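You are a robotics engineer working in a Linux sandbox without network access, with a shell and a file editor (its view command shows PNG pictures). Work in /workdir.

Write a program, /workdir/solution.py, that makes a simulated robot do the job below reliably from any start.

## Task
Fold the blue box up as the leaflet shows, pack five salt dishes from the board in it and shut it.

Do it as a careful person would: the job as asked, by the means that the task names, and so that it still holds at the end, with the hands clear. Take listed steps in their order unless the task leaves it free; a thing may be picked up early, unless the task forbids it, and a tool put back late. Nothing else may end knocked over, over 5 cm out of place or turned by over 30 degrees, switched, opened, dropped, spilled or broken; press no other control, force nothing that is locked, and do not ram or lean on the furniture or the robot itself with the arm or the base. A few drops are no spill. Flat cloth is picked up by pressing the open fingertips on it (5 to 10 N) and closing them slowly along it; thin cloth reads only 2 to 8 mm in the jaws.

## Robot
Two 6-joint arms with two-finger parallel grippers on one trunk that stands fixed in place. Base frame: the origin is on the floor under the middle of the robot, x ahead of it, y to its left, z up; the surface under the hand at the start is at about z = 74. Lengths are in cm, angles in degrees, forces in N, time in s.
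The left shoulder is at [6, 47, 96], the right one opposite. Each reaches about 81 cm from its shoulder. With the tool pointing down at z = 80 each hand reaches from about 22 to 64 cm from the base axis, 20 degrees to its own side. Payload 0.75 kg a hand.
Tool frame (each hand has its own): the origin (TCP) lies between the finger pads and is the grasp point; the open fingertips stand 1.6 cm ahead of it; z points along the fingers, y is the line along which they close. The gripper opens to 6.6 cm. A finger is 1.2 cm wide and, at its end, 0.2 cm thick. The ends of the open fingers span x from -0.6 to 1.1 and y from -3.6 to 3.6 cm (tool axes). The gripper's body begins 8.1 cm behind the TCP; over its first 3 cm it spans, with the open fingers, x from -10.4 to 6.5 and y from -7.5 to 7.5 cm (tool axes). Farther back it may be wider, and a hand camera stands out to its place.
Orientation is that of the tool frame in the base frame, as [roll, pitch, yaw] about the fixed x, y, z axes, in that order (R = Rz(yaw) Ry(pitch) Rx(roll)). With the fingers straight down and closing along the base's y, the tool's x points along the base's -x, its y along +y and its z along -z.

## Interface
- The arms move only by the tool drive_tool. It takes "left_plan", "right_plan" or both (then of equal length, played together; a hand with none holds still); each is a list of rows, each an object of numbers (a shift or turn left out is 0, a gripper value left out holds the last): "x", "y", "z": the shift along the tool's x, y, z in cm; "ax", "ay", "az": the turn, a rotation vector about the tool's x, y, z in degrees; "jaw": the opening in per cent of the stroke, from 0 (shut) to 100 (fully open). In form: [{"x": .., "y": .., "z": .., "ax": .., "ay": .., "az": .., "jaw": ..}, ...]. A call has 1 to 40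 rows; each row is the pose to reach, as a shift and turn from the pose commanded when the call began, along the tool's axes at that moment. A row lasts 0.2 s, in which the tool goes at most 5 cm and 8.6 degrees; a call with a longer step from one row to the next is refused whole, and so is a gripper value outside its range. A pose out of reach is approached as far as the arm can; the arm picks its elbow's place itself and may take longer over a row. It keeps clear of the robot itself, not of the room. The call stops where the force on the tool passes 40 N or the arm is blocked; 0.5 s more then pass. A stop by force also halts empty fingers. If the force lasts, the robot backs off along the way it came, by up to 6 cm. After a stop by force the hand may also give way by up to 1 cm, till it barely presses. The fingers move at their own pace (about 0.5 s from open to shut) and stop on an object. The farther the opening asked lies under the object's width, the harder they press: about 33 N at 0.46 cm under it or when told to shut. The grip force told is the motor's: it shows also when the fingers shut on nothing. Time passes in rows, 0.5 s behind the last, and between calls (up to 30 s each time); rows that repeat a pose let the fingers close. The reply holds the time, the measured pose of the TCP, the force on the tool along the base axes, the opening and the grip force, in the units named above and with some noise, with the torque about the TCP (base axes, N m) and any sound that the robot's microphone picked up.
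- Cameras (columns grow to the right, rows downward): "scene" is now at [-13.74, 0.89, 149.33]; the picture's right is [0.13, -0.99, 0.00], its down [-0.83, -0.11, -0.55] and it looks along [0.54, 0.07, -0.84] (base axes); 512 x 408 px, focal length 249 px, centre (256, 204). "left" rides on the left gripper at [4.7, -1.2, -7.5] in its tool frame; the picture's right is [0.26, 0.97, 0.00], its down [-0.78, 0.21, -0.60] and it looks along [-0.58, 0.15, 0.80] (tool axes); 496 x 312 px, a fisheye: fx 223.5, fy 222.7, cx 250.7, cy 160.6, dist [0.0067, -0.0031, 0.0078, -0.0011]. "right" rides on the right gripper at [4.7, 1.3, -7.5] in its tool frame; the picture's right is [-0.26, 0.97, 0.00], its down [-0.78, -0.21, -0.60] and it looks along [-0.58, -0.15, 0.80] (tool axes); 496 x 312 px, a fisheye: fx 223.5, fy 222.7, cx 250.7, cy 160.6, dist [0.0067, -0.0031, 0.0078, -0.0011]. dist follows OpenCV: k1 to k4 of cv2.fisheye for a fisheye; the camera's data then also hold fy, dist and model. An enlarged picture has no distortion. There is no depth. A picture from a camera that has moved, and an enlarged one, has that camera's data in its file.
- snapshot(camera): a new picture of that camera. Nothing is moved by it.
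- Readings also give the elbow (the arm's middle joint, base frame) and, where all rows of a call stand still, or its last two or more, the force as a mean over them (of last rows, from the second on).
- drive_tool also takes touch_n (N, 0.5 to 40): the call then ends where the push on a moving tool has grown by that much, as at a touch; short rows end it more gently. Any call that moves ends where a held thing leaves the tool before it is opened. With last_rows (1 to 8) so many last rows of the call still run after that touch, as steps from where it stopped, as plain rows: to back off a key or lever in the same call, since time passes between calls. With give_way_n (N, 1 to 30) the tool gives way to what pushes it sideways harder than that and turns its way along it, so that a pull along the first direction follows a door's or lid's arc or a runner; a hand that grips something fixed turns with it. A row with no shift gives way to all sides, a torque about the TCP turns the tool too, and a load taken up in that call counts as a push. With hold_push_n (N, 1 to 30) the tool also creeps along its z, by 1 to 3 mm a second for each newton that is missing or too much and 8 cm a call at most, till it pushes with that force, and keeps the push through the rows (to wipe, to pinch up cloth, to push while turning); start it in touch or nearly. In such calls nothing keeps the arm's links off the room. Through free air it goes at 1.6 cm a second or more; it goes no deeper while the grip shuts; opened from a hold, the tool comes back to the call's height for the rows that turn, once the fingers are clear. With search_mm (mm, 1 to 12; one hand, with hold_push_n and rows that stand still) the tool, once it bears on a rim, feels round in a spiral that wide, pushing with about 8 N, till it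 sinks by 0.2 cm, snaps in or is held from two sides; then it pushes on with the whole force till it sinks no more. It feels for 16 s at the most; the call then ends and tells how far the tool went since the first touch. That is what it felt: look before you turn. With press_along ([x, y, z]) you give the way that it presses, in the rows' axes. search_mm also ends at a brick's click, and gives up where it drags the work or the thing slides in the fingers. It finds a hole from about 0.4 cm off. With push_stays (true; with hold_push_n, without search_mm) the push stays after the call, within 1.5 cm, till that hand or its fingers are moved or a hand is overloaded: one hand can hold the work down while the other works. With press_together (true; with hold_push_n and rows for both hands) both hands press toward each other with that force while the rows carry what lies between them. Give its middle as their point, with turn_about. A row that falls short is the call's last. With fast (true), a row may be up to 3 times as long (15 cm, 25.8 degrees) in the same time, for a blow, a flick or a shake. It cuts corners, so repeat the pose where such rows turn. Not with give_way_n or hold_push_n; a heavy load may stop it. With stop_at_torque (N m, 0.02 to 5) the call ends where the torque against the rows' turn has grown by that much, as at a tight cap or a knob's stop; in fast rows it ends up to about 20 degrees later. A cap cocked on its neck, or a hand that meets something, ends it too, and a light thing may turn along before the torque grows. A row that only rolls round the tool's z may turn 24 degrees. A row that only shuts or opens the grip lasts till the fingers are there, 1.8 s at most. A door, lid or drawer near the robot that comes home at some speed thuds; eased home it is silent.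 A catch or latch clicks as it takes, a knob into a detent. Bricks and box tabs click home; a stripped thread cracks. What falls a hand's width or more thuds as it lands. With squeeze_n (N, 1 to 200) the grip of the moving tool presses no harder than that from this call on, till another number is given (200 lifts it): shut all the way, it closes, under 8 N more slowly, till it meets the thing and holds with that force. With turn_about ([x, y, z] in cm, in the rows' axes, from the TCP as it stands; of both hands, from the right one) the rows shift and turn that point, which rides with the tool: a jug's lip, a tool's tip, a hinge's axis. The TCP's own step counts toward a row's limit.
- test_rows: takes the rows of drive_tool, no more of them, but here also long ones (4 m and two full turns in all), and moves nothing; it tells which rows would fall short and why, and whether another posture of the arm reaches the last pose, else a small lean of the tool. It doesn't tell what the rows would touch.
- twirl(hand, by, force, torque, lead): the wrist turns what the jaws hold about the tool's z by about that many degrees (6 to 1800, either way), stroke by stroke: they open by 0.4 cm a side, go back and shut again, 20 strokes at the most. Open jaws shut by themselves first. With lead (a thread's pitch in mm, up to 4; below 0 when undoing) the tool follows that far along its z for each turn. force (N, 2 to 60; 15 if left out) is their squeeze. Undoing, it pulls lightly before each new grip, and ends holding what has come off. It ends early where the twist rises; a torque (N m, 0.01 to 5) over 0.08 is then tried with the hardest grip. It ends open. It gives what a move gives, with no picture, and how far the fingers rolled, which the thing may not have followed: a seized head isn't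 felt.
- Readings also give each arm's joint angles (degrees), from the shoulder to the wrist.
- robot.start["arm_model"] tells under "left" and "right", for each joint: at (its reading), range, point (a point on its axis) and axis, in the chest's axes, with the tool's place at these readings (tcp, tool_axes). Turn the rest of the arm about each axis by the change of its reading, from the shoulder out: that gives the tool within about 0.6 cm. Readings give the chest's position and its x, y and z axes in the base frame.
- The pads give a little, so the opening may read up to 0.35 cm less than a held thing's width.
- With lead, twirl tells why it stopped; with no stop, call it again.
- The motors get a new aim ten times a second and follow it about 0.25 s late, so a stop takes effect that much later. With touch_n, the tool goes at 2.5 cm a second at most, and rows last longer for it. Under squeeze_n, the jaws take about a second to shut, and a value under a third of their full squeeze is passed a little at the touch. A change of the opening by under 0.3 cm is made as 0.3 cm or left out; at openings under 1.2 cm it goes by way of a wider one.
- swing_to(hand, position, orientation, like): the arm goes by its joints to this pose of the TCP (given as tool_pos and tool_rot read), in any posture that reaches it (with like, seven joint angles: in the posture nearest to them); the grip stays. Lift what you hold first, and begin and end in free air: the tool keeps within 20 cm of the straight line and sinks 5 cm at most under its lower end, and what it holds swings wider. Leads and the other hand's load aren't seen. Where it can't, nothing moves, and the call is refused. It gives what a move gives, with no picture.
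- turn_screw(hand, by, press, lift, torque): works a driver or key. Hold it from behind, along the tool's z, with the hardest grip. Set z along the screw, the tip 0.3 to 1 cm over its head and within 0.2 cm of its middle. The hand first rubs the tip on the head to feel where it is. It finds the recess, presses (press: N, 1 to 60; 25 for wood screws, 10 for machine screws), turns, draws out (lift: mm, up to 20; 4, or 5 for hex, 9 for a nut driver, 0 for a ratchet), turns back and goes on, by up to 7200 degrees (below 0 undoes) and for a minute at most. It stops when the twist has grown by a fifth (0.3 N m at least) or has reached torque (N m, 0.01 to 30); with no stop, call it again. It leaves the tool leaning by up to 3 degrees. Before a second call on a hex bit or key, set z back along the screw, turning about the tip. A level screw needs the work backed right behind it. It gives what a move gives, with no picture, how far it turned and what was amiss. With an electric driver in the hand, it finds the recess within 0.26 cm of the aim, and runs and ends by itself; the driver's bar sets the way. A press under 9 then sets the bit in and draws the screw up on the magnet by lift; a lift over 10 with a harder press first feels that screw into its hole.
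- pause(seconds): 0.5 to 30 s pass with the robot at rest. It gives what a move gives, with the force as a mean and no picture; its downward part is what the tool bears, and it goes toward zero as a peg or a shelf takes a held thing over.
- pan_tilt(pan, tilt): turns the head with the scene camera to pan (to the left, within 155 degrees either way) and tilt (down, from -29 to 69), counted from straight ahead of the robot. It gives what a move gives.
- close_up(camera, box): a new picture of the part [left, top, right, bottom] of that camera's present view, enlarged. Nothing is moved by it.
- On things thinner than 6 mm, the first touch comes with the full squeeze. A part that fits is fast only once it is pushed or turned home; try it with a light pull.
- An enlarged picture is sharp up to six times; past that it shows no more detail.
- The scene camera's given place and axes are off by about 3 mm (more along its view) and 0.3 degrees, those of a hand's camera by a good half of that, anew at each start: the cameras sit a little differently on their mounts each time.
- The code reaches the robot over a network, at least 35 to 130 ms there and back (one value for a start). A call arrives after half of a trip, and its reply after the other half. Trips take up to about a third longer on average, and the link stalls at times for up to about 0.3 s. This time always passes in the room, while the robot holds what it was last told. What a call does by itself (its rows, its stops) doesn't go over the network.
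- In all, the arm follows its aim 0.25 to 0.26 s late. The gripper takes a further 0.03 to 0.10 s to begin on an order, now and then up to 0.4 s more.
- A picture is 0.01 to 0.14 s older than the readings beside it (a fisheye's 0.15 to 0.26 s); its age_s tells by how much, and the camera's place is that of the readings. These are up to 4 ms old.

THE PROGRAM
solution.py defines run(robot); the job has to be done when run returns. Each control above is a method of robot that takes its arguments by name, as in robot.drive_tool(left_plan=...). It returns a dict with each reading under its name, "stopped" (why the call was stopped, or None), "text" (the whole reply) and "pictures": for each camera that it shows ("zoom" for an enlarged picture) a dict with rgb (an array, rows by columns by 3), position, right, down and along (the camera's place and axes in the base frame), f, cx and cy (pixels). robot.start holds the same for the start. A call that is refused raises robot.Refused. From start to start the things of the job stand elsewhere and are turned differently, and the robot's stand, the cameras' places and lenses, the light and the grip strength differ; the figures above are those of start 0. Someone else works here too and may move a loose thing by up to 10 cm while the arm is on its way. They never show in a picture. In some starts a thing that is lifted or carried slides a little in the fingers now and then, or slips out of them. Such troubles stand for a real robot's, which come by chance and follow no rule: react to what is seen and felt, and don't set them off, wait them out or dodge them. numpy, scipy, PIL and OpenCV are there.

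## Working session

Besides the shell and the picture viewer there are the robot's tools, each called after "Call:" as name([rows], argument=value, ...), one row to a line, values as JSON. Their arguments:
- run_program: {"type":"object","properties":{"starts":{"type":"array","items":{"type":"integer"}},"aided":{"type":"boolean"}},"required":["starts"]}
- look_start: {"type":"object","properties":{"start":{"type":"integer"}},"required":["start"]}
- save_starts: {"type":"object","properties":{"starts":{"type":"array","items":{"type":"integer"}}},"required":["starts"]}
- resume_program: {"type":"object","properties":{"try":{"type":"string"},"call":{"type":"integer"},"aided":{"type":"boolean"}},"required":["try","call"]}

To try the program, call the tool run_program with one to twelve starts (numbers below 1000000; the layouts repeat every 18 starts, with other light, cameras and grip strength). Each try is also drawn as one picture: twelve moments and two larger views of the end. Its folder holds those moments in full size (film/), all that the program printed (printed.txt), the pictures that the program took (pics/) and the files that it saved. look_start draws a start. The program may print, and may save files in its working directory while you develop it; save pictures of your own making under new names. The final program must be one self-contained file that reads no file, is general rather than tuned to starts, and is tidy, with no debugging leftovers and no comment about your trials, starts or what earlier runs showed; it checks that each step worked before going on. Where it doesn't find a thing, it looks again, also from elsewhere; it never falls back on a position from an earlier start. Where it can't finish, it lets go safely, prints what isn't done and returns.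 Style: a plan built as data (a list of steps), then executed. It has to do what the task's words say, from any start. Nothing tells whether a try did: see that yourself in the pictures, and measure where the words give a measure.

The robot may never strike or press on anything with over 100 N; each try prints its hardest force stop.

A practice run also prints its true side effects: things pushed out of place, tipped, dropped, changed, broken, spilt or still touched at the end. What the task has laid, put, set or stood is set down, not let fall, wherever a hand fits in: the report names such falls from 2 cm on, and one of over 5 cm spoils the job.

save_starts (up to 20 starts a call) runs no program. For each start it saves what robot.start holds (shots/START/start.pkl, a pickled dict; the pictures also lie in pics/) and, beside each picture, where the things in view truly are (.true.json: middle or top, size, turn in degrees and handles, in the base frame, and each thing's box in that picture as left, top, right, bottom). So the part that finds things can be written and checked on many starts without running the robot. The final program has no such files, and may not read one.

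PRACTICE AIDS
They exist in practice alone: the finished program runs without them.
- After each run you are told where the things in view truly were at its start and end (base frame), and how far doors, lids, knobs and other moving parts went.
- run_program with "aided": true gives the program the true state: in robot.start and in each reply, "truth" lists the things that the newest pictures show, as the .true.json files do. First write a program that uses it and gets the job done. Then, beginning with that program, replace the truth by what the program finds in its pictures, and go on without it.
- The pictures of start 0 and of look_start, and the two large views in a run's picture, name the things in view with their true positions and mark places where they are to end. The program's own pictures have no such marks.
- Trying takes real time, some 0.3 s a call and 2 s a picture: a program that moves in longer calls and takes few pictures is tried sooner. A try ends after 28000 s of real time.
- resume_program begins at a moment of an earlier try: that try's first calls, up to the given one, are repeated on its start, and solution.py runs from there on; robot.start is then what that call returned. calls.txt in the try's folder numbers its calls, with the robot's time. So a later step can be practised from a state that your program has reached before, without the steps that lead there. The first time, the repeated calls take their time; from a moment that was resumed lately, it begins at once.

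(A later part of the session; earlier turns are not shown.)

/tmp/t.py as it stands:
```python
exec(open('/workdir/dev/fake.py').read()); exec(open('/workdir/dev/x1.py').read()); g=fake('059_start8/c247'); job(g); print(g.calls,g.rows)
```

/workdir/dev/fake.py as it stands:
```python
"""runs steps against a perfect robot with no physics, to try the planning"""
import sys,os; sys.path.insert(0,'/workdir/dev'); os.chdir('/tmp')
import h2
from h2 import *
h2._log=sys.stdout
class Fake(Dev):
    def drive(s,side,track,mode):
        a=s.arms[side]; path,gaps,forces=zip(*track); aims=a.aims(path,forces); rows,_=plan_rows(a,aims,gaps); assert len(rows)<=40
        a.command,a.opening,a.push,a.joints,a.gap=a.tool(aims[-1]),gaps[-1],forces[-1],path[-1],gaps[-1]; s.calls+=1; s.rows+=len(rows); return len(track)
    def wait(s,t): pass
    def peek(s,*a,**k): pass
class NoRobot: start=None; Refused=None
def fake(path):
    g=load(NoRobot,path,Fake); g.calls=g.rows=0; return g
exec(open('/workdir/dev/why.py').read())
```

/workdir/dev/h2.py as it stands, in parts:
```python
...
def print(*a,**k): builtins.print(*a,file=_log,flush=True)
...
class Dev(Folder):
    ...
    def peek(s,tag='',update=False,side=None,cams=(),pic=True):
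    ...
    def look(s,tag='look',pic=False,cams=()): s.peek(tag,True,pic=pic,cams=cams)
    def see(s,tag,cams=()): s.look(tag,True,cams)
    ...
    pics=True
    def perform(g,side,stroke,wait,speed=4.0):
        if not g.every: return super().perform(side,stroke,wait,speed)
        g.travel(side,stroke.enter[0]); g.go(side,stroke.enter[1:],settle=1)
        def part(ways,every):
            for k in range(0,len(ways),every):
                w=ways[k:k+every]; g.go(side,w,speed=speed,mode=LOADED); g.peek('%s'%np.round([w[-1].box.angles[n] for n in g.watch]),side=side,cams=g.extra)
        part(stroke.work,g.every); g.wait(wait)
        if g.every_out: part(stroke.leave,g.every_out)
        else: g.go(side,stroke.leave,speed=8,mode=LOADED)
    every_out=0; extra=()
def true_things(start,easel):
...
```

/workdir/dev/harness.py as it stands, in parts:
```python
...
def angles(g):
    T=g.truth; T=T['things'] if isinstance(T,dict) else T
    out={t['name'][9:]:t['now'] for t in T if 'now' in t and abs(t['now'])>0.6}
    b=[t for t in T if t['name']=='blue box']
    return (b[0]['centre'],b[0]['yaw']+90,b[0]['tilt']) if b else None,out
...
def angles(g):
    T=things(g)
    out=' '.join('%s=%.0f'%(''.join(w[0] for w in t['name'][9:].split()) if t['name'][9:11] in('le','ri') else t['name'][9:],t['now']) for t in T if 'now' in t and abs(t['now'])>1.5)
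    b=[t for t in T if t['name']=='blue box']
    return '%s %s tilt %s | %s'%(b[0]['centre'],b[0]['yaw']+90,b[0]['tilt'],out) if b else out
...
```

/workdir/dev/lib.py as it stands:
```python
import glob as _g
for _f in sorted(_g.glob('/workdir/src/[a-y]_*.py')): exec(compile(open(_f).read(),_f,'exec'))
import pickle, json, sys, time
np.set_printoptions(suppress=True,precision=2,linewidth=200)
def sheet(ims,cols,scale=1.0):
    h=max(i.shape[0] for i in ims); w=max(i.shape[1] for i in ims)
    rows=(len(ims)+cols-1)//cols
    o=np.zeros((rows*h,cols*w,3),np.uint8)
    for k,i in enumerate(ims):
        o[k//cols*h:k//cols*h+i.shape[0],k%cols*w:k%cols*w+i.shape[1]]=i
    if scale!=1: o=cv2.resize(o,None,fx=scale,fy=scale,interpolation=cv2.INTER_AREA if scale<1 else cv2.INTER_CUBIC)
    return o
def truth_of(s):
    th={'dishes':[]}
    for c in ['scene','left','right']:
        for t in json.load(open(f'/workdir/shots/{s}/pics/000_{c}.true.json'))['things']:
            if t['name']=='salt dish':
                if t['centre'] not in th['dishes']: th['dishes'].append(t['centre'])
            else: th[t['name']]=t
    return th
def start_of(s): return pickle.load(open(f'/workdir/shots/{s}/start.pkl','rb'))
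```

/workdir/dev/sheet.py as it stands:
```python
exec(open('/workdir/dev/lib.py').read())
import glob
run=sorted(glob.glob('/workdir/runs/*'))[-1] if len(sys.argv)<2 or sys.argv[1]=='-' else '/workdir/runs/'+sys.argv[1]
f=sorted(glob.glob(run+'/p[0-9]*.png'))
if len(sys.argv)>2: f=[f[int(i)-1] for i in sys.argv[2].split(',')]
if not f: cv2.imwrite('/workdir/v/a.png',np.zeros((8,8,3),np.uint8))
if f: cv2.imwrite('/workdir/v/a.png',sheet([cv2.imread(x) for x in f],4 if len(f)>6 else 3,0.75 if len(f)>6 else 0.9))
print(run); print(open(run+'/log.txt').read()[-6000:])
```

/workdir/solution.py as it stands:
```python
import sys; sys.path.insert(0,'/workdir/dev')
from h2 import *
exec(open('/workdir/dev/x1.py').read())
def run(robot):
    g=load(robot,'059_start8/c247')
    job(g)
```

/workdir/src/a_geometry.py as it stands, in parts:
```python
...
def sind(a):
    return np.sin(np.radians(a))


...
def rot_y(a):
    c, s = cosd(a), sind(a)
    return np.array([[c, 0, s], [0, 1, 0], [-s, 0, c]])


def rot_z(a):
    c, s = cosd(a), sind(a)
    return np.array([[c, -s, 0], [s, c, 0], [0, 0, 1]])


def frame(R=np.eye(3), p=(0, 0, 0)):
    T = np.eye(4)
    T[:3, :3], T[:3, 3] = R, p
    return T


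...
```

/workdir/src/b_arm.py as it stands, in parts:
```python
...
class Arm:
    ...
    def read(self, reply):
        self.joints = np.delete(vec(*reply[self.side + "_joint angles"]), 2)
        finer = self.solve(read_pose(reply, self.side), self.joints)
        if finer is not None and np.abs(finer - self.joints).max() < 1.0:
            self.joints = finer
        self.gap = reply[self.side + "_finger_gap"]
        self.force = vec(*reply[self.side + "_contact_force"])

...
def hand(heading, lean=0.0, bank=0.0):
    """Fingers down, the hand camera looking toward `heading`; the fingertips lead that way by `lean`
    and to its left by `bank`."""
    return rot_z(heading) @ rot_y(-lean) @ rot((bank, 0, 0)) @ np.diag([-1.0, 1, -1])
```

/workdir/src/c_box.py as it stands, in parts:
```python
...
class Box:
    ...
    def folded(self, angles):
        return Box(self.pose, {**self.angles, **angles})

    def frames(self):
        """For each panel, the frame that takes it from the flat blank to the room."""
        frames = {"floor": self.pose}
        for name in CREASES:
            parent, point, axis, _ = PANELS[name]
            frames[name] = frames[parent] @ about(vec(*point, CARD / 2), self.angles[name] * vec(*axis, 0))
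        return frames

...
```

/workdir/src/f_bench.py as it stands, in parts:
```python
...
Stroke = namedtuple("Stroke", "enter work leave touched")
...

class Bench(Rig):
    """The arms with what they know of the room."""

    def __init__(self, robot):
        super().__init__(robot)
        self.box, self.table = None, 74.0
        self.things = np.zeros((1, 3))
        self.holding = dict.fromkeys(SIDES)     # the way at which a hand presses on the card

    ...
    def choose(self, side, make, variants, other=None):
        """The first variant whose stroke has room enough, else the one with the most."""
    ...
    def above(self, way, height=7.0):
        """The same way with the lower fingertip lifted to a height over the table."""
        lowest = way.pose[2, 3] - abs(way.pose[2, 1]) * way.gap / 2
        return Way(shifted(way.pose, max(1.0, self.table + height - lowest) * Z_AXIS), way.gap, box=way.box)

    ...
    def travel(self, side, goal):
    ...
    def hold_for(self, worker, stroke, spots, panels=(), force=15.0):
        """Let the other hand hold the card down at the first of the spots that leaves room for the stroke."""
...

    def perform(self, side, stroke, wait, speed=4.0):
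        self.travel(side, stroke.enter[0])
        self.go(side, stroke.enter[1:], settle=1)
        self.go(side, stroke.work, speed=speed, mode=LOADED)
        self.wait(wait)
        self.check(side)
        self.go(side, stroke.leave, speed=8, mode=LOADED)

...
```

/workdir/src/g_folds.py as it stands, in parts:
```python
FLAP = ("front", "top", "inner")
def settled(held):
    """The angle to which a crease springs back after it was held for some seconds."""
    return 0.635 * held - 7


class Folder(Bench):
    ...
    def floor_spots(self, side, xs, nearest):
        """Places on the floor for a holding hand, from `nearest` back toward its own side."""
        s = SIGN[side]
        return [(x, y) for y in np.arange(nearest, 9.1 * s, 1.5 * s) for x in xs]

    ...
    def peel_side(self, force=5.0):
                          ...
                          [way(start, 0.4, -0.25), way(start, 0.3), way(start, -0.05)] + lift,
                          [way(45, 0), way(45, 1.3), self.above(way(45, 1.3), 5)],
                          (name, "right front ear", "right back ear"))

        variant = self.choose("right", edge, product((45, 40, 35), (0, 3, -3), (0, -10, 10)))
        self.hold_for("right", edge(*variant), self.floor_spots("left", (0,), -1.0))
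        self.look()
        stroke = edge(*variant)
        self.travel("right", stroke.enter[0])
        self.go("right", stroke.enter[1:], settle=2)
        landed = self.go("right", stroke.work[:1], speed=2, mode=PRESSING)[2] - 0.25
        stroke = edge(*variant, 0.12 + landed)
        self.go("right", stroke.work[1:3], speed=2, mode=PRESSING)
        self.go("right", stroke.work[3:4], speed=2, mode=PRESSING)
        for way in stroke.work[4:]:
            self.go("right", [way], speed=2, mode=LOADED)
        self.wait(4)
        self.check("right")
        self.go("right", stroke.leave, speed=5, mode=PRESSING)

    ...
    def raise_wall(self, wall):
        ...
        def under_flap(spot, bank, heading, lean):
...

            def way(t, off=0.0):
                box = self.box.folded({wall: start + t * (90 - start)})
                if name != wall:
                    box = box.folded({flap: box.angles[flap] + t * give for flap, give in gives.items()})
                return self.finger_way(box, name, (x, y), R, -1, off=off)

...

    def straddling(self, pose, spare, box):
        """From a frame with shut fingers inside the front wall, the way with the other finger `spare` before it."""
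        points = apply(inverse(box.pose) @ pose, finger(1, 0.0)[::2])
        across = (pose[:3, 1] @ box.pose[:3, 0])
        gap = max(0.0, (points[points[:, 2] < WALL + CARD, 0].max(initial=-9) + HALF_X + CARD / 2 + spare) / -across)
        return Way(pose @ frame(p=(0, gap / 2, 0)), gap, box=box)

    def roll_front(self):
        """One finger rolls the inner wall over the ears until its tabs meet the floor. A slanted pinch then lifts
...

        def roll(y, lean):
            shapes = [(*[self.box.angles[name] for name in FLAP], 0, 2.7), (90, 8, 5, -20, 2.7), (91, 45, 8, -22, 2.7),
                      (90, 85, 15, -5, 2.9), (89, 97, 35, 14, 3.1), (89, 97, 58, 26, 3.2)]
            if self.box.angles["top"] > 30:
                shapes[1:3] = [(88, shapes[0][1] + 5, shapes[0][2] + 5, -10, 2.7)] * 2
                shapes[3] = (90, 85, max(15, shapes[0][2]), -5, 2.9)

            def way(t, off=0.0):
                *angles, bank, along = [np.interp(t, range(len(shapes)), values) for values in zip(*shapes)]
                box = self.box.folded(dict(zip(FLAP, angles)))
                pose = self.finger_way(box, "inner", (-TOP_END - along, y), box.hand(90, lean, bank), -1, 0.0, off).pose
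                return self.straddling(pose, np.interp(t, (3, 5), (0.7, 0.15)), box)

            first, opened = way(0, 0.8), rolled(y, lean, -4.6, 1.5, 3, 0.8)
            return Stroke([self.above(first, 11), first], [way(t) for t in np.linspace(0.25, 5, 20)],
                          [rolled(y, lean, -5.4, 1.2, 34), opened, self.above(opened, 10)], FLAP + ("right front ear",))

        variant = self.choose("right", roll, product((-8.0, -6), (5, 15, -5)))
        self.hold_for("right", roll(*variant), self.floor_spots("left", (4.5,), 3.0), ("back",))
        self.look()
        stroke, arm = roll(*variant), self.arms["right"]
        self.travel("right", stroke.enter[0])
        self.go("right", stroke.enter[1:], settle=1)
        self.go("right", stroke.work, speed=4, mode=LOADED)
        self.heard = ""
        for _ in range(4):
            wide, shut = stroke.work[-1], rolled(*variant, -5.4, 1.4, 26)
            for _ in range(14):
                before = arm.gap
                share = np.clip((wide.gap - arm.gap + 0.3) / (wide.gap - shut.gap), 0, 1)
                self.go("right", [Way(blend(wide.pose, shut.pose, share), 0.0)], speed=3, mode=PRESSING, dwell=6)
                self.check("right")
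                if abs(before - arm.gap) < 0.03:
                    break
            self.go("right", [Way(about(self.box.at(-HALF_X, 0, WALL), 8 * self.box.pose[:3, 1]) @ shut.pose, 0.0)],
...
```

View /workdir/v/a.png

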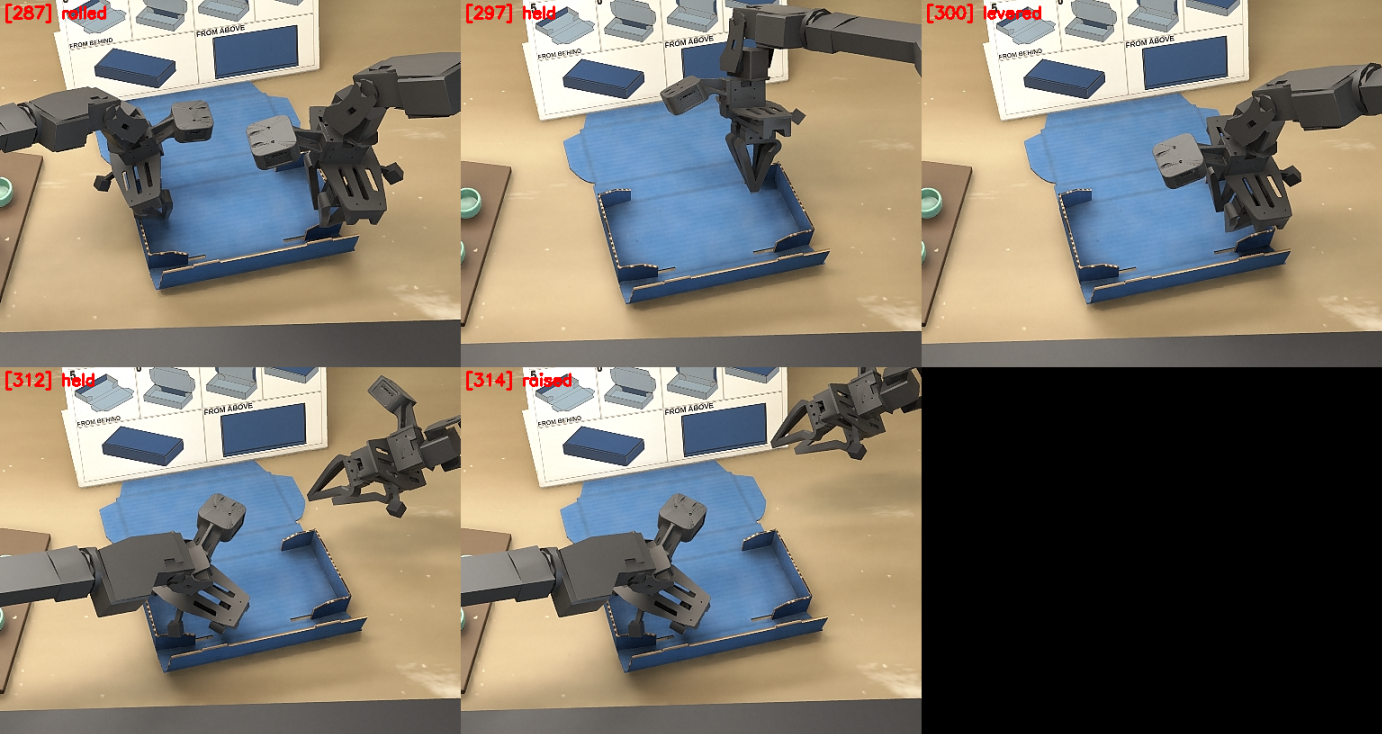

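```bash
cd /workdir; for r in 059 060 061 062 063; do echo == $r; tail -n 32 runs/${r}_start8/log.txt | cut -c1-170; done; sed -n 246,256p runs/064_start8/calls.txt | cut -c1-200; ls runs/064_start8
```

```text
== 059
[185] held [31.6, -17.4] -5 tilt 0 | lbe=144 tip [ 3.35 11.85  2.03] F [-3. -6.  7.] gap 0.19
[188] ear [31.5, -17.5] -5 tilt 0 | lbe=84
   right ear 0.8 [152   0]
[189] look [31.5, -17.5] -5 tilt 0 | 
[197] held [33.5, -16.8] 4 tilt 0 | lfe=143 tip [-3.34 11.56  1.94] F [-4. -7.  5.] gap 0.19
[200] ear [33.4, -16.5] 3 tilt 0 | lfe=83
   right slide 1.5 [0 0]
[207] dragged [36.5, -17.5] 4 tilt 0 | 
   right lever 1.5 [50 -5]
   left pin 0.5 [ -7.3   6.  -25.   12.   12. ]
[213] look [36.5, -17.4] 4 tilt 0 | 
[221] held [34.4, -17.7] 1 tilt 42 | front=42 tip [ -1.48 -13.39   7.4 ] F [ 11.   5. -11.] gap 0.21
[227] levered [36.4, -17.3] 4 tilt 0 | front=21
   right under_flap 1.5 [-12.4  30.   10.  -12. ]
   left holder 1.5 [  6.6   4.5   6.  -25.   36. ]
[232] look [36.4, -17.2] 4 tilt 0 | 
[238] held [36.1, -17.0] 3 tilt 0 | front=88 top=5 inner=3 lfe=89 tip [-8.02 -8.77  8.02] F [-12.  -5.   0.] gap 6.59
[241] raised [36.1, -17.0] 3 tilt 0 | front=48 lfe=85
   right roll 1.0 [-8.  5. 90.]
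   left holder 0.5 [  6.6   4.5   9.  -25.   24. ]
[247] look [35.8, -16.6] 3 tilt 0 | 
[252] [80.  6.  4.] [35.8, -16.6] 3 tilt 0 | front=82 inner=3 lfe=89 tip [-7.26 -7.8   7.2 ] F [-1.  0. -8.] gap 0.00
[254] [90. 26.  6.] [35.9, -16.6] 3 tilt 0 | front=91 top=16 inner=12 lfe=99 rfe=99 tip [-5.77 -7.82  6.47] F [-13. -10.  11.] gap 2.27
[256] [91. 56.  9.] [36.1, -16.6] 4 tilt 0 | top=45 lfe=105 rfe=106 tip [-4.98 -7.82  5.15] F [-12.  -9.  10.] gap 3.59
[258] [91. 90. 12.] [36.2, -16.6] 4 tilt 0 | front=89 top=87 lfe=91 rfe=90 tip [-4.74 -7.78  3.75] F [-8. -6.  8.] gap 3.95
[260] [90. 98. 27.] [36.2, -16.6] 4 tilt 0 | front=87 top=98 inner=20 ls=90 tip [-4.64 -7.8   3.09] F [-9. -8. 15.] gap 3.07
[262] [ 90. 100.  45.] [36.1, -16.6] 4 tilt 0 | inner=42 tip [-4.68 -7.79  2.34] F [ 9.  3. 17.] gap 2.44
[264] [90. 98. 64.] [36.1, -16.6] 4 tilt 0 | inner=58 tip [-4.87 -7.86  1.82] F [13.  5. 14.] gap 1.89
[266] [90. 92. 82.] [35.8, -16.7] 3 tilt 0 |  tip [-5.38 -7.78  1.8 ] F [18. 14. -5.] gap 1.81
[268] [90. 92. 82.] [35.7, -16.7] 3 tilt 0 |  tip [-5.4  -7.78  1.8 ] F [-5. -6. 17.] gap 1.78
[270] [90. 92. 82.] [35.7, -16.7] 3 tilt 0 |  tip [-5.4  -7.77  1.8 ] F [-2. -6. 21.] gap 1.78
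[274] rolled [35.5, -16.6] 2 tilt 0 | top=56 inner=33 lfe=87
== 060
   right roll 1.0 [-8.  5. 90.]
[248] look [35.8, -16.6] 3 tilt 0 | front=48 ls=88 lfe=85 lbe=84 rs=90 rfe=89
[253] [80.  6.  4.] [35.8, -16.6] 3 tilt 0 | front=82 top=4 inner=3 lfe=89 tip [-7.22 -7.78  7.34] F [ 0.  1. -9.] gap 0.00
[255] [90. 26.  6.] [35.8, -16.6] 3 tilt 0 | front=91 top=17 inner=13 lfe=95 rfe=95 rbe=90 tip [-5.66 -7.66  6.75] F [-12.  -8.  11.] gap 2.35
[257] [91. 54. 10.] [36.1, -16.6] 4 tilt 0 | top=42 lfe=99 rfe=99 tip [-4.89 -7.75  5.42] F [-10.  -8.   8.] gap 3.72
[259] [90. 80. 15.] [36.2, -16.7] 4 tilt 0 | front=89 top=76 lfe=89 rfe=90 tip [-4.56 -7.73  4.3 ] F [-8. -5.  8.] gap 4.07
[261] [90. 84. 34.] [36.2, -16.7] 4 tilt 0 | front=83 top=93 inner=20 ls=90 tip [-4.69 -7.73  3.47] F [-11.  -7.  17.] gap 3.44
[263] [90. 82. 55.] [36.1, -16.7] 4 tilt 0 | front=87 inner=45 tip [-4.66 -7.76  2.48] F [10.  6. 14.] gap 2.79
[265] [90. 76. 80.] [36.0, -16.7] 4 tilt 0 | top=97 inner=59 tip [-5.04 -7.85  1.97] F [11.  4. 16.] gap 1.81
[267] [ 90.  70. 108.] [35.4, -16.8] 2 tilt 0 |  tip [-5.86 -7.79  2.12] F [ 18.  15. -12.] gap 1.72
[269] [ 90.  70. 108.] [35.4, -16.8] 2 tilt 1 |  tip [-5.92 -7.8   2.24] F [ 14.  15. -14.] gap 1.70
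NOTE 270 stopped in row 5 (right hand): the force on the tool passed its limit at 40 N (the reading []
NOTE 272 stopped in row 8 (right hand): the force on the tool passed its limit at 40 N (the reading []
NOTE 274 stopped in row 14 (right hand): the force on the tool passed its limit at 40 N (the readin []
== 061
[262] start [36.2, -16.7] 4 tilt 0 | front=83 top=93 inner=20 ls=90 lfe=90 lbe=84 rs=90 rfe=90 rbe=90
[264] k0 4.3 [36.2, -16.7] 4 tilt 0 | front=88 top=98 inner=31 tip [-4.92 -7.8   2.36] F [-9. -5. 10.] gap 4.28
[266] k1 4.3 [36.2, -16.7] 4 tilt 0 | inner=47 tip [-5.39 -7.86  1.85] F [-7. -4. 10.] gap 4.30
[269] k2 3.9 [36.1, -16.6] 4 tilt 0 | inner=58 tip [-5.78 -7.86  1.6 ] F [-7. -4. 10.] gap 4.01
[272] k3 2.9 [35.9, -16.6] 3 tilt 0 | top=96 inner=60 tip [-5.93 -7.78  1.74] F [ 14.   7. -11.] gap 3.15
[275] k4 2.0 [35.8, -16.6] 3 tilt 1 | front=91 top=89 inner=68 tip [-6.03 -7.75  2.  ] F [18.  9. -9.] gap 2.77
[278] pinch [35.7, -16.6] 3 tilt 1 | top=86 inner=73 tip [-6.17 -7.73  2.08] F [  9.   6. -11.] gap 2.67
NOTE 280 stopped in row 5 (right hand): the force on the tool passed its limit at 43 N (the reading []
NOTE 282 stopped in row 7 (right hand): the force on the tool passed its limit at 40 N (the reading []
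NOTE 284 stopped in row 11 (right hand): the force on the tool passed its limit at 44 N (the readin []
== 062
[281] wait [35.6, -16.6] 2 tilt 0 | front=91 top=80 inner=83 ls=91 lfe=90 lbe=84 rs=91 rfe=90 tip [-6.4  -7.7   1.94] F [-3. -0. 11.] gap 2.52
[283] wait [35.6, -16.6] 2 tilt 0 | top=73 inner=94 tip [-6.53 -7.72  1.99] F [-1.  0. 13.] gap 2.25
[285] wait [35.6, -16.6] 2 tilt 0 | top=70 inner=100 tip [-6.61 -7.72  2.03] F [ 1.  2. 17.] gap 2.06
[287] wait [35.6, -16.6] 2 tilt 0 | top=68 inner=106 tip [-6.72 -7.73  2.06] F [ 1.  2. 18.] gap 1.89
[289] wait [35.6, -16.6] 2 tilt 0 | inner=109 tip [-6.8  -7.72  2.02] F [ 1.  2. 18.] gap 1.74
[291] wait [35.6, -16.6] 2 tilt 0 |  tip [-6.8  -7.72  2.02] F [ 0.  1. 19.] gap 1.72
[293] wait [35.6, -16.6] 2 tilt 0 |  tip [-6.81 -7.72  2.01] F [ 0.  2. 18.] gap 1.72
[296] open [35.6, -16.6] 2 tilt 0 | front=87 top=71 inner=87 tip [-6.39 -8.08  1.42] F [-6. -3.  2.] gap 3.59
== 063
[292] look [35.6, -16.6] 2 tilt 0 | front=91 top=69 inner=109 ls=90 lbe=84 rs=91 rfe=90 rbe=90
[295] bank+6 [35.6, -16.6] 2 tilt 0 | top=76 inner=105 tip [-6.15 -8.07  1.97] F [-6. -4. 13.] gap 1.89
[]
[298] bank+12 [35.6, -16.6] 2 tilt 0 | top=78 inner=103 tip [-6.22 -8.04  1.95] F [-4. -4. 13.] gap 2.16
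[]
NOTE 299 stopped in row 8 (right hand): the held thing left the tool; the commanded pose is now the []
NOTE 300  ['heard: click, click']
[303] upright [35.5, -16.5] 2 tilt 0 | top=82 inner=97 tip [-6.08 -8.15  1.11] F [12.  8. -8.] gap 1.11
['heard: click, clicktime_s: 570.3']
[306] loose down [35.4, -16.5] 2 tilt 0 |  tip [-6.11 -8.02  0.37] F [ 0. -2.  5.] gap 1.05
['heard: click, clicktime_s: 570.3']
[309] tight down [35.4, -16.5] 2 tilt 0 |  tip [-6.09 -8.02  0.29] F [-5. -5. 21.] gap 0.90
['heard: click, clicktime_s: 570.3']
[311] tight down [35.4, -16.5] 2 tilt 0 |  tip [-6.09 -8.02  0.28] F [-4. -6. 22.] gap 0.90
['heard: click, clicktime_s: 570.3']
[314] open [35.7, -16.5] 3 tilt 0 |  tip [-6.62 -8.18  0.44] F [  1.   2. -10.] gap 2.98
['heard: click, clicktime_s: 570.3']
246 517.8 s drive_tool
247 517.8 s close_up
248 517.9 s close_up
249 523.1 s drive_tool
250 524.5 s drive_tool
251 525.2 s drive_tool
252 532.2 s drive_tool
253 539.7 s drive_tool
254 539.8 s close_up
255 541.7 s drive_tool
256 541.8 s close_up
c248.pkl
c254.pkl
c256.pkl
c258.pkl
c260.pkl
c262.pkl
c264.pkl
c266.pkl
c268.pkl
c270.pkl
c272.pkl
c274.pkl
c276.pkl
c278.pkl
c280.pkl
c282.pkl
c284.pkl
c287.pkl
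c290.pkl
c297.pkl
c300.pkl
c306.pkl
c312.pkl
c314.pkl
calls.txt
film
film.png
log.txt
p01.png
p02.png
p03.png
p04.png
p05.png
pics
printed.txt
solution.py
```

```bash
cd /workdir; python3 - <<'E'
p='src/f_bench.py'; s=open(p).read()
s=s.replace('''class Bench(Rig):''','''def flipped(stroke, turn):
    """The same stroke with the hand turned about its fingers."""
    def flip(ways):
        return [way._replace(pose=way.pose @ frame(rot_z(turn))) for way in ways]

    return Stroke(flip(stroke.enter), flip(stroke.work), flip(stroke.leave), stroke.touched)


class Bench(Rig):''')
open(p,'w').write(s)
p='src/g_folds.py'; s=open(p).read()
s=s.replace('''    def straddling(self''','''    def crease_inner(self):
        """Start the inner wall's crease: pinch the inner wall and tilt it in while the front wall leans out."""
        def kink(peak, upright, y, lean, turn):
            def way(front, inner, gap=0.0, out=0.0):
                box = self.box.folded({"front": front, "top": 0, "inner": inner})
                grip = frame(rot_y(-90) @ hand(90, lean), (-TOP_END - 0.7, y, CARD / 2 - out))
                return Way(box.frames()["inner"] @ grip, gap, box=box)

            start = self.box.angles["front"]
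            around = way(upright, 0, STROKE, 6.5 * sind(upright - start))._replace(box=self.box)
            over = around._replace(pose=around.pose @ frame(p=(0, 0, -4.5)))
            bent = [way(upright + t * (45 - upright), t * peak) for t in np.linspace(0, 1, 9)]
            done = way(48, settled(peak), 4.0)
            return flipped(Stroke([self.above(over, 10), over, around], [way(upright, 0, 3.0)] + bent[:1] * 2 + bent,
                                  [way(48, settled(peak)), done, self.above(done, 11)], FLAP), turn)

        variant = self.choose("right", kink, product((62,), (62, 72, 80), (-5, -8), (5, 15, -5), (0, 180)))
        self.hold_for("right", kink(*variant), self.floor_spots("left", (4.5, 2), 3.0), ("back",))
        self.look()
        self.perform("right", kink(*variant), 4)

    def straddling(self''')
open(p,'w').write(s)
E
cat > dev/x1.py <<'E'
def job(g):
    g.focus=(-6,0,3); g.mag=5; g.every=3; g.watch=FLAP
    g.crease_inner(); g.see('kinked')
E
sed -i 's#059_start8/c247#059_start8/c241#' solution.py; sed -i 's#c247#c241#' /tmp/t.py; python3 /tmp/t.py; python3 - <<'E'
exec(open('/workdir/dev/lib.py').read())
print((rot_y(-90)@hand(90,0)).round(2))
b=Box(np.eye(4)).folded({'front':90}); print((b.frames()['inner'][:3,:3]@rot_y(-90)@hand(90,0)).round(2), hand(90,0).round(2))
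E
```

```text
   right kink 0.5 [62, 80, -8, -5, 180]
7 59
[[-0. -0.  1.]
 [-1.  0.  0.]
 [-0. -1. -0.]]
[[-0. -1.  0.]
 [-1.  0.  0.]
 [ 0.  0. -1.]] [[-0. -1.  0.]
 [-1.  0.  0.]
 [ 0.  0. -1.]]
```

Call:
resume_program(try="059_start8", call=241, aided=true)

```text
start 8: the program ran to its end; ended at 533 s after 15 calls; force stops 0; side effects: gift box is still touched; gift box back is still touched; picture: runs/065_start8/film.png
truly, at the start (base frame, cm): blue box middle [35.4, -13.8, 74.1], turned -86.0 degrees; salt dish middle [46.4, 22.6, 76.4], turned -100.0 degrees; blue box inside top [35.6, -13.8, 74.3], turned -86.0 degrees; salt dish middle [33.2, 17.3, 76.4], turned -100.0 degrees; salt dish middle [38.5, 24.0, 76.4], turned -100.0 degrees; salt dish middle [41.1, 15.8, 76.4], turned -100.0 degrees; salt dish middle [30.6, 25.5, 76.4], turned -100.0 degrees; board middle [37.8, 20.3, 74.6], turned -100.0 degrees; blue box left side middle [34.2, 1.3, 74.1], turned to 0.0 degrees (shut 90.0, open 0.0); blue box left back ear middle [42.3, 1.9, 74.1], turned to 0.0 degrees (shut 90.0, open 0.0); blue box left front ear middle [26.0, 0.6, 74.1], turned to 0.0 degrees (shut 90.0, open 0.0); blue box back wall middle [43.5, -13.1, 74.1], turned to -0.0 degrees (shut 90.0, open 0.0); blue box front wall middle [27.3, -14.4, 74.1], turned to -0.0 degrees (shut 90.0, open 0.0); blue box wall top middle [25.0, -14.6, 74.1], turned to -0.0 degrees (shut 90.0, open 0.0); blue box inner wall middle [22.8, -14.8, 74.1], turned to 0.0 degrees (shut 90.0, open 0.0); blue box left lid wing middle [50.3, 1.6, 74.1], turned to 0.0 degrees (shut 90.0, open 0.0)
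truly, at the end (base frame, cm): blue box middle [36.1, -17.0, 74.1], turned -87.0 degrees; blue box inside top [36.2, -17.0, 74.3], turned -87.0 degrees; salt dish middle [33.2, 17.3, 76.4], turned -100.0 degrees; salt dish middle [38.5, 24.0, 76.4], turned -100.0 degrees; salt dish middle [41.1, 15.8, 76.4], turned -100.0 degrees; salt dish middle [30.6, 25.5, 76.4], turned -100.0 degrees; blue box left back ear middle [41.6, -5.7, 76.2], turned to 84.3 degrees (shut 90.0, open 0.0); blue box back wall middle [44.2, -16.6, 74.1], turned to 0.1 degrees (shut 90.0, open 0.0); blue box left side middle [35.4, -3.8, 76.1], turned to 87.9 degrees (shut 90.0, open 0.0); blue box inner wall middle [26.2, -17.5, 79.3], turned to 23.0 degrees (shut 90.0, open 0.0); blue box left front ear middle [29.5, -6.5, 76.2], turned to 84.6 degrees (shut 90.0, open 0.0); blue box right front ear middle [30.7, -28.0, 76.1], turned to 88.7 degrees (shut 90.0, open 0.0); blue box wall top middle [27.0, -17.4, 77.3], turned to 0.9 degrees (shut 90.0, open 0.0); blue box lid middle [51.8, -16.3, 74.1], turned to -0.0 degrees (shut 90.0, open 0.0); blue box front wall middle [28.6, -17.3, 75.6], turned to 46.7 degrees (shut 90.0, open 0.0); blue box right side middle [36.7, -30.1, 76.1], turned to 90.2 degrees (shut 90.0, open 0.0)
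truly, parts that move: blue box left side turns from 90 (shut) to 0 (open) degrees: 0 at the start, 0 to 95.4 on the way, 87.9 at the end; blue box left back ear turns from 90 (shut) to 0 (open) degrees: 0 at the start, -44.3 to 143.9 on the way, 84.3 at the end; blue box left front ear turns from 90 (shut) to 0 (open) degrees: 0 at the start, -44.3 to 143.1 on the way, 84.6 at the end; blue box back wall turns from 90 (shut) to 0 (open) degrees: -0 at the start, -0.3 to 0.3 on the way, 0.1 at the end; blue box front wall turns from 90 (shut) to 0 (open) degrees: -0 at the start, -0 to 87.5 on the way, 46.7 at the end; blue box wall top turns from 90 (shut) to 0 (open) degrees: -0 at the start, -0 to 14 on the way, 0.9 at the end; blue box inner wall turns from 90 (shut) to 0 (open) degrees: 0 at the start, 0 to 45.8 on the way, 23 at the end; blue box left lid wing turns from 90 (shut) to 0 (open) degrees: 0 at the start, 0 to 1.3 on the way, 1.1 at the end
```

```bash
cd /workdir; python3 dev/sheet.py
```

```text
/workdir/runs/065_start8
   right kink 0.5 [62, 80, -8, -5, 180]
[242] look [36.1, -17.0] 3 tilt 0 | front=48 ls=88 lfe=85 lbe=84 rs=90 rfe=89
[247] [80.  0.  0.] [36.1, -17.0] 3 tilt 0 | front=79 lfe=88 tip [-7.12 -7.75  5.35] F [-10.  -8.   2.] gap 0.21
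[249] [71.  0. 16.] [36.1, -17.0] 3 tilt 0 | front=71 top=6 inner=7 tip [-7.62 -7.77  5.29] F [-8. -5.  1.] gap 0.21
[251] [58.  0. 39.] [36.1, -17.0] 3 tilt 0 | front=63 top=13 inner=15 tip [-8.1  -7.75  5.03] F [-6. -6.  5.] gap 0.25
[253] [45.  0. 62.] [36.1, -17.0] 3 tilt 0 | front=45 inner=42 lfe=85 tip [-9.15 -7.73  4.2 ] F [-8. -6.  8.] gap 0.27
[256] kinked [36.1, -17.0] 3 tilt 0 | front=47 inner=23
```

View /workdir/v/a.png

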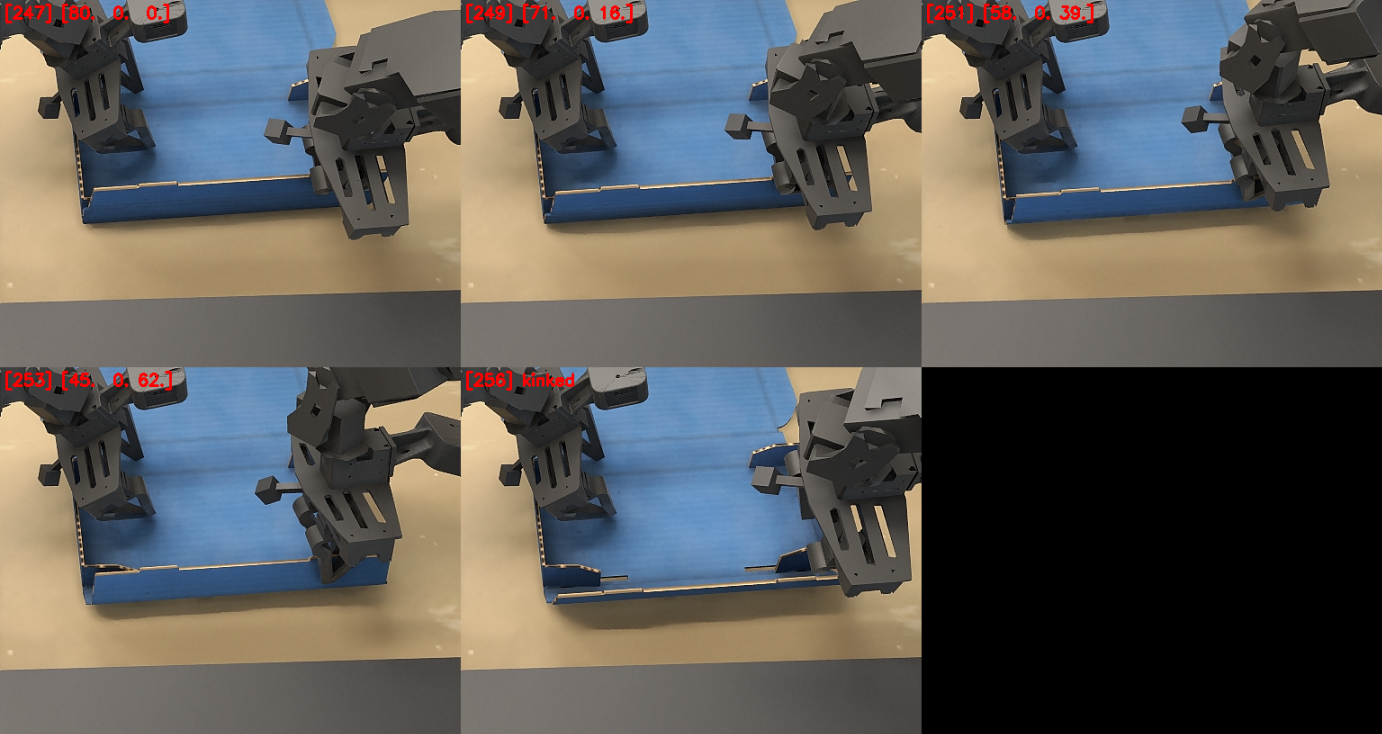

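```bash
cd /workdir; python3 - <<'E'
p='src/f_bench.py'; s=open(p).read()
s=s.replace('''    def perform(self, side, stroke, wait, speed=4.0):
        self.travel(side, stroke.enter[0])
        self.go(side, stroke.enter[1:], settle=1)
        self.go(side, stroke.work, speed=speed, mode=LOADED)
''','''    def work(self, side, stroke, speed=4.0):
        self.travel(side, stroke.enter[0])
        self.go(side, stroke.enter[1:], settle=1)
        self.go(side, stroke.work, speed=speed, mode=LOADED)

    def perform(self, side, stroke, wait, speed=4.0):
        self.work(side, stroke, speed)
''')
open(p,'w').write(s)
p='dev/h2.py'; s=open(p).read()
a=s.index("    def perform(g,side"); b=s.index("    every_out=0; extra=()")
s=s[:a]+'''    def work(g,side,stroke,speed=4.0):
        if not g.every: return super().work(side,stroke,speed)
        g.travel(side,stroke.enter[0]); g.go(side,stroke.enter[1:],settle=1)
        for k in range(0,len(stroke.work),g.every):
            w=stroke.work[k:k+g.every]; g.go(side,w,speed=speed,mode=LOADED); g.peek('%s'%np.round([w[-1].box.angles[n] for n in g.watch]),side=side,cams=g.extra)
'''+s[b:]
open(p,'w').write(s)
p='src/g_folds.py'; s=open(p).read()
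a=s.index("        def roll(y, lean):"); b=s.index("            def way(t, off=0.0):\n                *angles")
s=s[:a]+'''        def roll(y, lean):
            front, top, inner = [self.box.angles[name] for name in FLAP]
            shapes = [(front, top, inner, 0, 2.9), (90, top + 5, inner + 8, -5, 3.2), (90, top + 9, max(60, inner + 9), 0, 3.0),
                      (90, max(15, top), 90, 5, 2.9), (90, max(20, top), 135 - max(20, top), 14, 3.0),
                      (90, max(35, top), 150 - max(35, top), 26, 3.0)]

'''+s[b:]
s=s.replace('''        self.travel("right", stroke.enter[0])
        self.go("right", stroke.enter[1:], settle=1)
        self.go("right", stroke.work, speed=4, mode=LOADED)
        self.heard = ""
''','''        self.heard = ""
        self.work("right", stroke)
''')
open(p,'w').write(s)
E
cat > dev/x1.py <<'E'
def job(g):
    g.focus=(-4,0,3); g.mag=5; g.every=4; g.watch=FLAP; g.check=lambda side: g.peek('held',side=side,pic=False)
    g.roll_front(); g.see('rolled',('right',)); print(g.heard)
E
sed -i 's#059_start8/c241#065_start8/c256#' solution.py /tmp/t.py; python3 /tmp/t.py
```

```text
   right roll 1.5 [-8.0, 5]
   left holder 0.6 [6.6, [4.5, 9.0], -25, 30]

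29 286
```

Call:
resume_program(try="065_start8", call=256, aided=true)

```text
start 8: the program ran to its end; ended at 613 s after 56 calls; force stops 0; side effects: gift box left side is still touched; picture: runs/066_start8/film.png
truly, at the start (base frame, cm): blue box middle [35.4, -13.8, 74.1], turned -86.0 degrees; salt dish middle [46.4, 22.6, 76.4], turned -100.0 degrees; blue box inside top [35.6, -13.8, 74.3], turned -86.0 degrees; salt dish middle [33.2, 17.3, 76.4], turned -100.0 degrees; salt dish middle [38.5, 24.0, 76.4], turned -100.0 degrees; salt dish middle [41.1, 15.8, 76.4], turned -100.0 degrees; salt dish middle [30.6, 25.5, 76.4], turned -100.0 degrees; board middle [37.8, 20.3, 74.6], turned -100.0 degrees; blue box left side middle [34.2, 1.3, 74.1], turned to 0.0 degrees (shut 90.0, open 0.0); blue box left back ear middle [42.3, 1.9, 74.1], turned to 0.0 degrees (shut 90.0, open 0.0); blue box left front ear middle [26.0, 0.6, 74.1], turned to 0.0 degrees (shut 90.0, open 0.0); blue box back wall middle [43.5, -13.1, 74.1], turned to -0.0 degrees (shut 90.0, open 0.0); blue box front wall middle [27.3, -14.4, 74.1], turned to -0.0 degrees (shut 90.0, open 0.0); blue box wall top middle [25.0, -14.6, 74.1], turned to -0.0 degrees (shut 90.0, open 0.0); blue box inner wall middle [22.8, -14.8, 74.1], turned to 0.0 degrees (shut 90.0, open 0.0); blue box left lid wing middle [50.3, 1.6, 74.1], turned to 0.0 degrees (shut 90.0, open 0.0)
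truly, at the end (base frame, cm): blue box middle [37.6, -17.9, 74.2], turned -84.0 degrees; salt dish middle [46.4, 22.6, 76.4], turned -100.0 degrees; blue box inside top [37.8, -17.9, 74.3], turned -84.0 degrees; salt dish middle [33.2, 17.3, 76.4], turned -100.0 degrees; salt dish middle [38.5, 24.0, 76.4], turned -100.0 degrees; salt dish middle [41.1, 15.8, 76.4], turned -100.0 degrees; salt dish middle [30.6, 25.5, 76.4], turned -100.0 degrees; blue box left back ear middle [42.5, -6.3, 76.2], turned to 84.2 degrees (shut 90.0, open 0.0); blue box left side middle [36.3, -4.6, 76.1], turned to 85.6 degrees (shut 90.0, open 0.0); blue box inner wall middle [28.6, -18.8, 79.7], turned to 31.7 degrees (shut 90.0, open 0.0); blue box left front ear middle [30.5, -7.6, 76.3], turned to 84.5 degrees (shut 90.0, open 0.0); blue box wall top middle [28.9, -18.7, 77.5], turned to 2.4 degrees (shut 90.0, open 0.0); blue box right front ear middle [32.8, -29.1, 76.0], turned to 88.4 degrees (shut 90.0, open 0.0); blue box back wall middle [45.7, -17.1, 74.2], turned to -0.0 degrees (shut 90.0, open 0.0); blue box front wall middle [30.3, -18.6, 75.7], turned to 52.4 degrees (shut 90.0, open 0.0); blue box left lid wing middle [52.1, -2.3, 74.2], turned to 1.1 degrees (shut 90.0, open 0.0)
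truly, parts that move: blue box left side turns from 90 (shut) to 0 (open) degrees: 0 at the start, 0 to 88.2 on the way, 85.6 at the end; blue box left back ear turns from 90 (shut) to 0 (open) degrees: 0 at the start, 0 to 84.3 on the way, 84.2 at the end; blue box left front ear turns from 90 (shut) to 0 (open) degrees: 0 at the start, 0 to 100.6 on the way, 84.5 at the end; blue box back wall turns from 90 (shut) to 0 (open) degrees: -0 at the start, -0 to 6.6 on the way, -0 at the end; blue box front wall turns from 90 (shut) to 0 (open) degrees: -0 at the start, -0 to 91.1 on the way, 52.4 at the end; blue box wall top turns from 90 (shut) to 0 (open) degrees: -0 at the start, -0 to 14 on the way, 2.4 at the end; blue box inner wall turns from 90 (shut) to 0 (open) degrees: 0 at the start, 0 to 48.7 on the way, 31.7 at the end; blue box left lid wing turns from 90 (shut) to 0 (open) degrees: 0 at the start, 0 to 1.1 on the way, 1.1 at the end
```

```bash
cd /workdir; python3 dev/sheet.py
```

```text
/workdir/runs/066_start8
   right roll 1.5 [-8.0, 5]
   left holder 0.6 [6.6, [4.5, 9.0], -25, 30]
[262] look [35.8, -16.7] 3 tilt 0 | front=47 inner=23 ls=88 lfe=85 lbe=84 rfe=89
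[267] [90.  6. 31.] [35.8, -16.7] 3 tilt 0 | front=91 top=4 inner=29 lfe=90 rs=90 tip [-4.7  -7.91  7.14] F [-12.  -8.   5.] gap 0.00
[269] [90. 10. 60.] [35.8, -16.7] 3 tilt 0 | top=14 inner=49 tip [-3.49 -7.85  6.12] F [-14.  -9.   7.] gap 0.00
[271] [90. 15. 90.] [35.8, -16.7] 3 tilt 0 | front=78 top=2 inner=37 lfe=88 tip [-5.14 -7.78  4.41] F [11.  8. -3.] gap 3.93
[273] [ 90.  20. 115.] [35.8, -16.7] 3 tilt 0 |  tip [-5.78 -7.82  2.93] F [-14.  -8.   5.] gap 3.36
[275] [ 90.  35. 115.] [35.8, -16.7] 3 tilt 0 |  tip [-6.02 -7.83  2.72] F [-15.  -8.   4.] gap 3.36
[277] held [35.9, -16.7] 3 tilt 0 | front=91 top=10 lfe=90 tip [-6.08 -7.83  2.84] F [ 1. -1. 17.] gap 1.09
[279] held [35.9, -16.7] 3 tilt 0 |  tip [-6.07 -7.8   2.75] F [ 4. -2. 25.] gap 1.09
[281] held [35.9, -16.7] 3 tilt 0 | top=13 tip [-6.17 -7.75  2.72] F [-8. -7. 17.] gap 1.39
[283] held [35.9, -16.6] 3 tilt 0 | front=82 inner=29 tip [-6.08 -7.67  0.63] F [-0.  1.  7.] gap 1.07
[285] held [36.0, -16.7] 3 tilt 5 | front=91 top=10 back=5 tip [-6.07 -7.77  2.02] F [-12.  -5.   4.] gap 1.39
[287] held [35.9, -16.7] 3 tilt 5 |  tip [-6.11 -7.74  1.86] F [3. 2. 7.] gap 1.43
[289] held [35.9, -16.7] 3 tilt 5 |  tip [-6.12 -7.75  1.92] F [ 10.   8. -11.] gap 1.41
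[291] held [35.9, -16.7] 3 tilt 5 | top=13 tip [-6.23 -7.73  2.19] F [-8. -4.  5.] gap 1.89
NOTE 292 stopped in row 9 (right hand): the held thing left the tool; the commanded pose is now the []
NOTE 293 stopped in row 1 (right hand): the held thing left the tool; the commanded pose is now the []
[295] held [36.2, -17.3] 2 tilt 0 | front=83 tip [-5.85 -8.06  0.54] F [0. 0. 6.] gap 0.84
[297] held [36.1, -17.5] 3 tilt 6 | front=91 top=10 inner=27 back=6 lfe=94 tip [-6.16 -8.09  1.99] F [-13.  -9.   9.] gap 1.03
[299] held [36.1, -17.4] 3 tilt 6 |  tip [-6.18 -8.09  1.9 ] F [ 2.  1. 12.] gap 1.05
[301] held [36.1, -17.4] 3 tilt 6 | top=14 tip [-6.29 -8.07  2.19] F [-12.  -9.  11.] gap 1.51
[303] held [36.4, -17.4] 3 tilt 0 | front=80 top=2 inner=32 lfe=88 rfe=89 tip [-5.81 -7.94  0.64] F [2. 1. 8.] gap 1.01
[305] held [36.2, -17.5] 3 tilt 6 | front=91 top=10 inner=27 back=6 lfe=97 rfe=94 tip [-6.08 -7.92  1.98] F [-10.  -6.   9.] gap 1.01
[307] held [36.2, -17.5] 3 tilt 7 | top=13 lfe=101 rfe=97 tip [-6.26 -7.93  2.2 ] F [-12.  -5.   9.] gap 1.51
[309] held [36.7, -17.6] 4 tilt 0 | front=77 top=2 inner=32 lfe=88 rs=92 rfe=89 tip [-5.72 -7.92  0.72] F [ 0.  2. 10.] gap 0.99
[312] rolled [37.6, -17.9] 6 tilt 0 | front=52 lfe=84
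```

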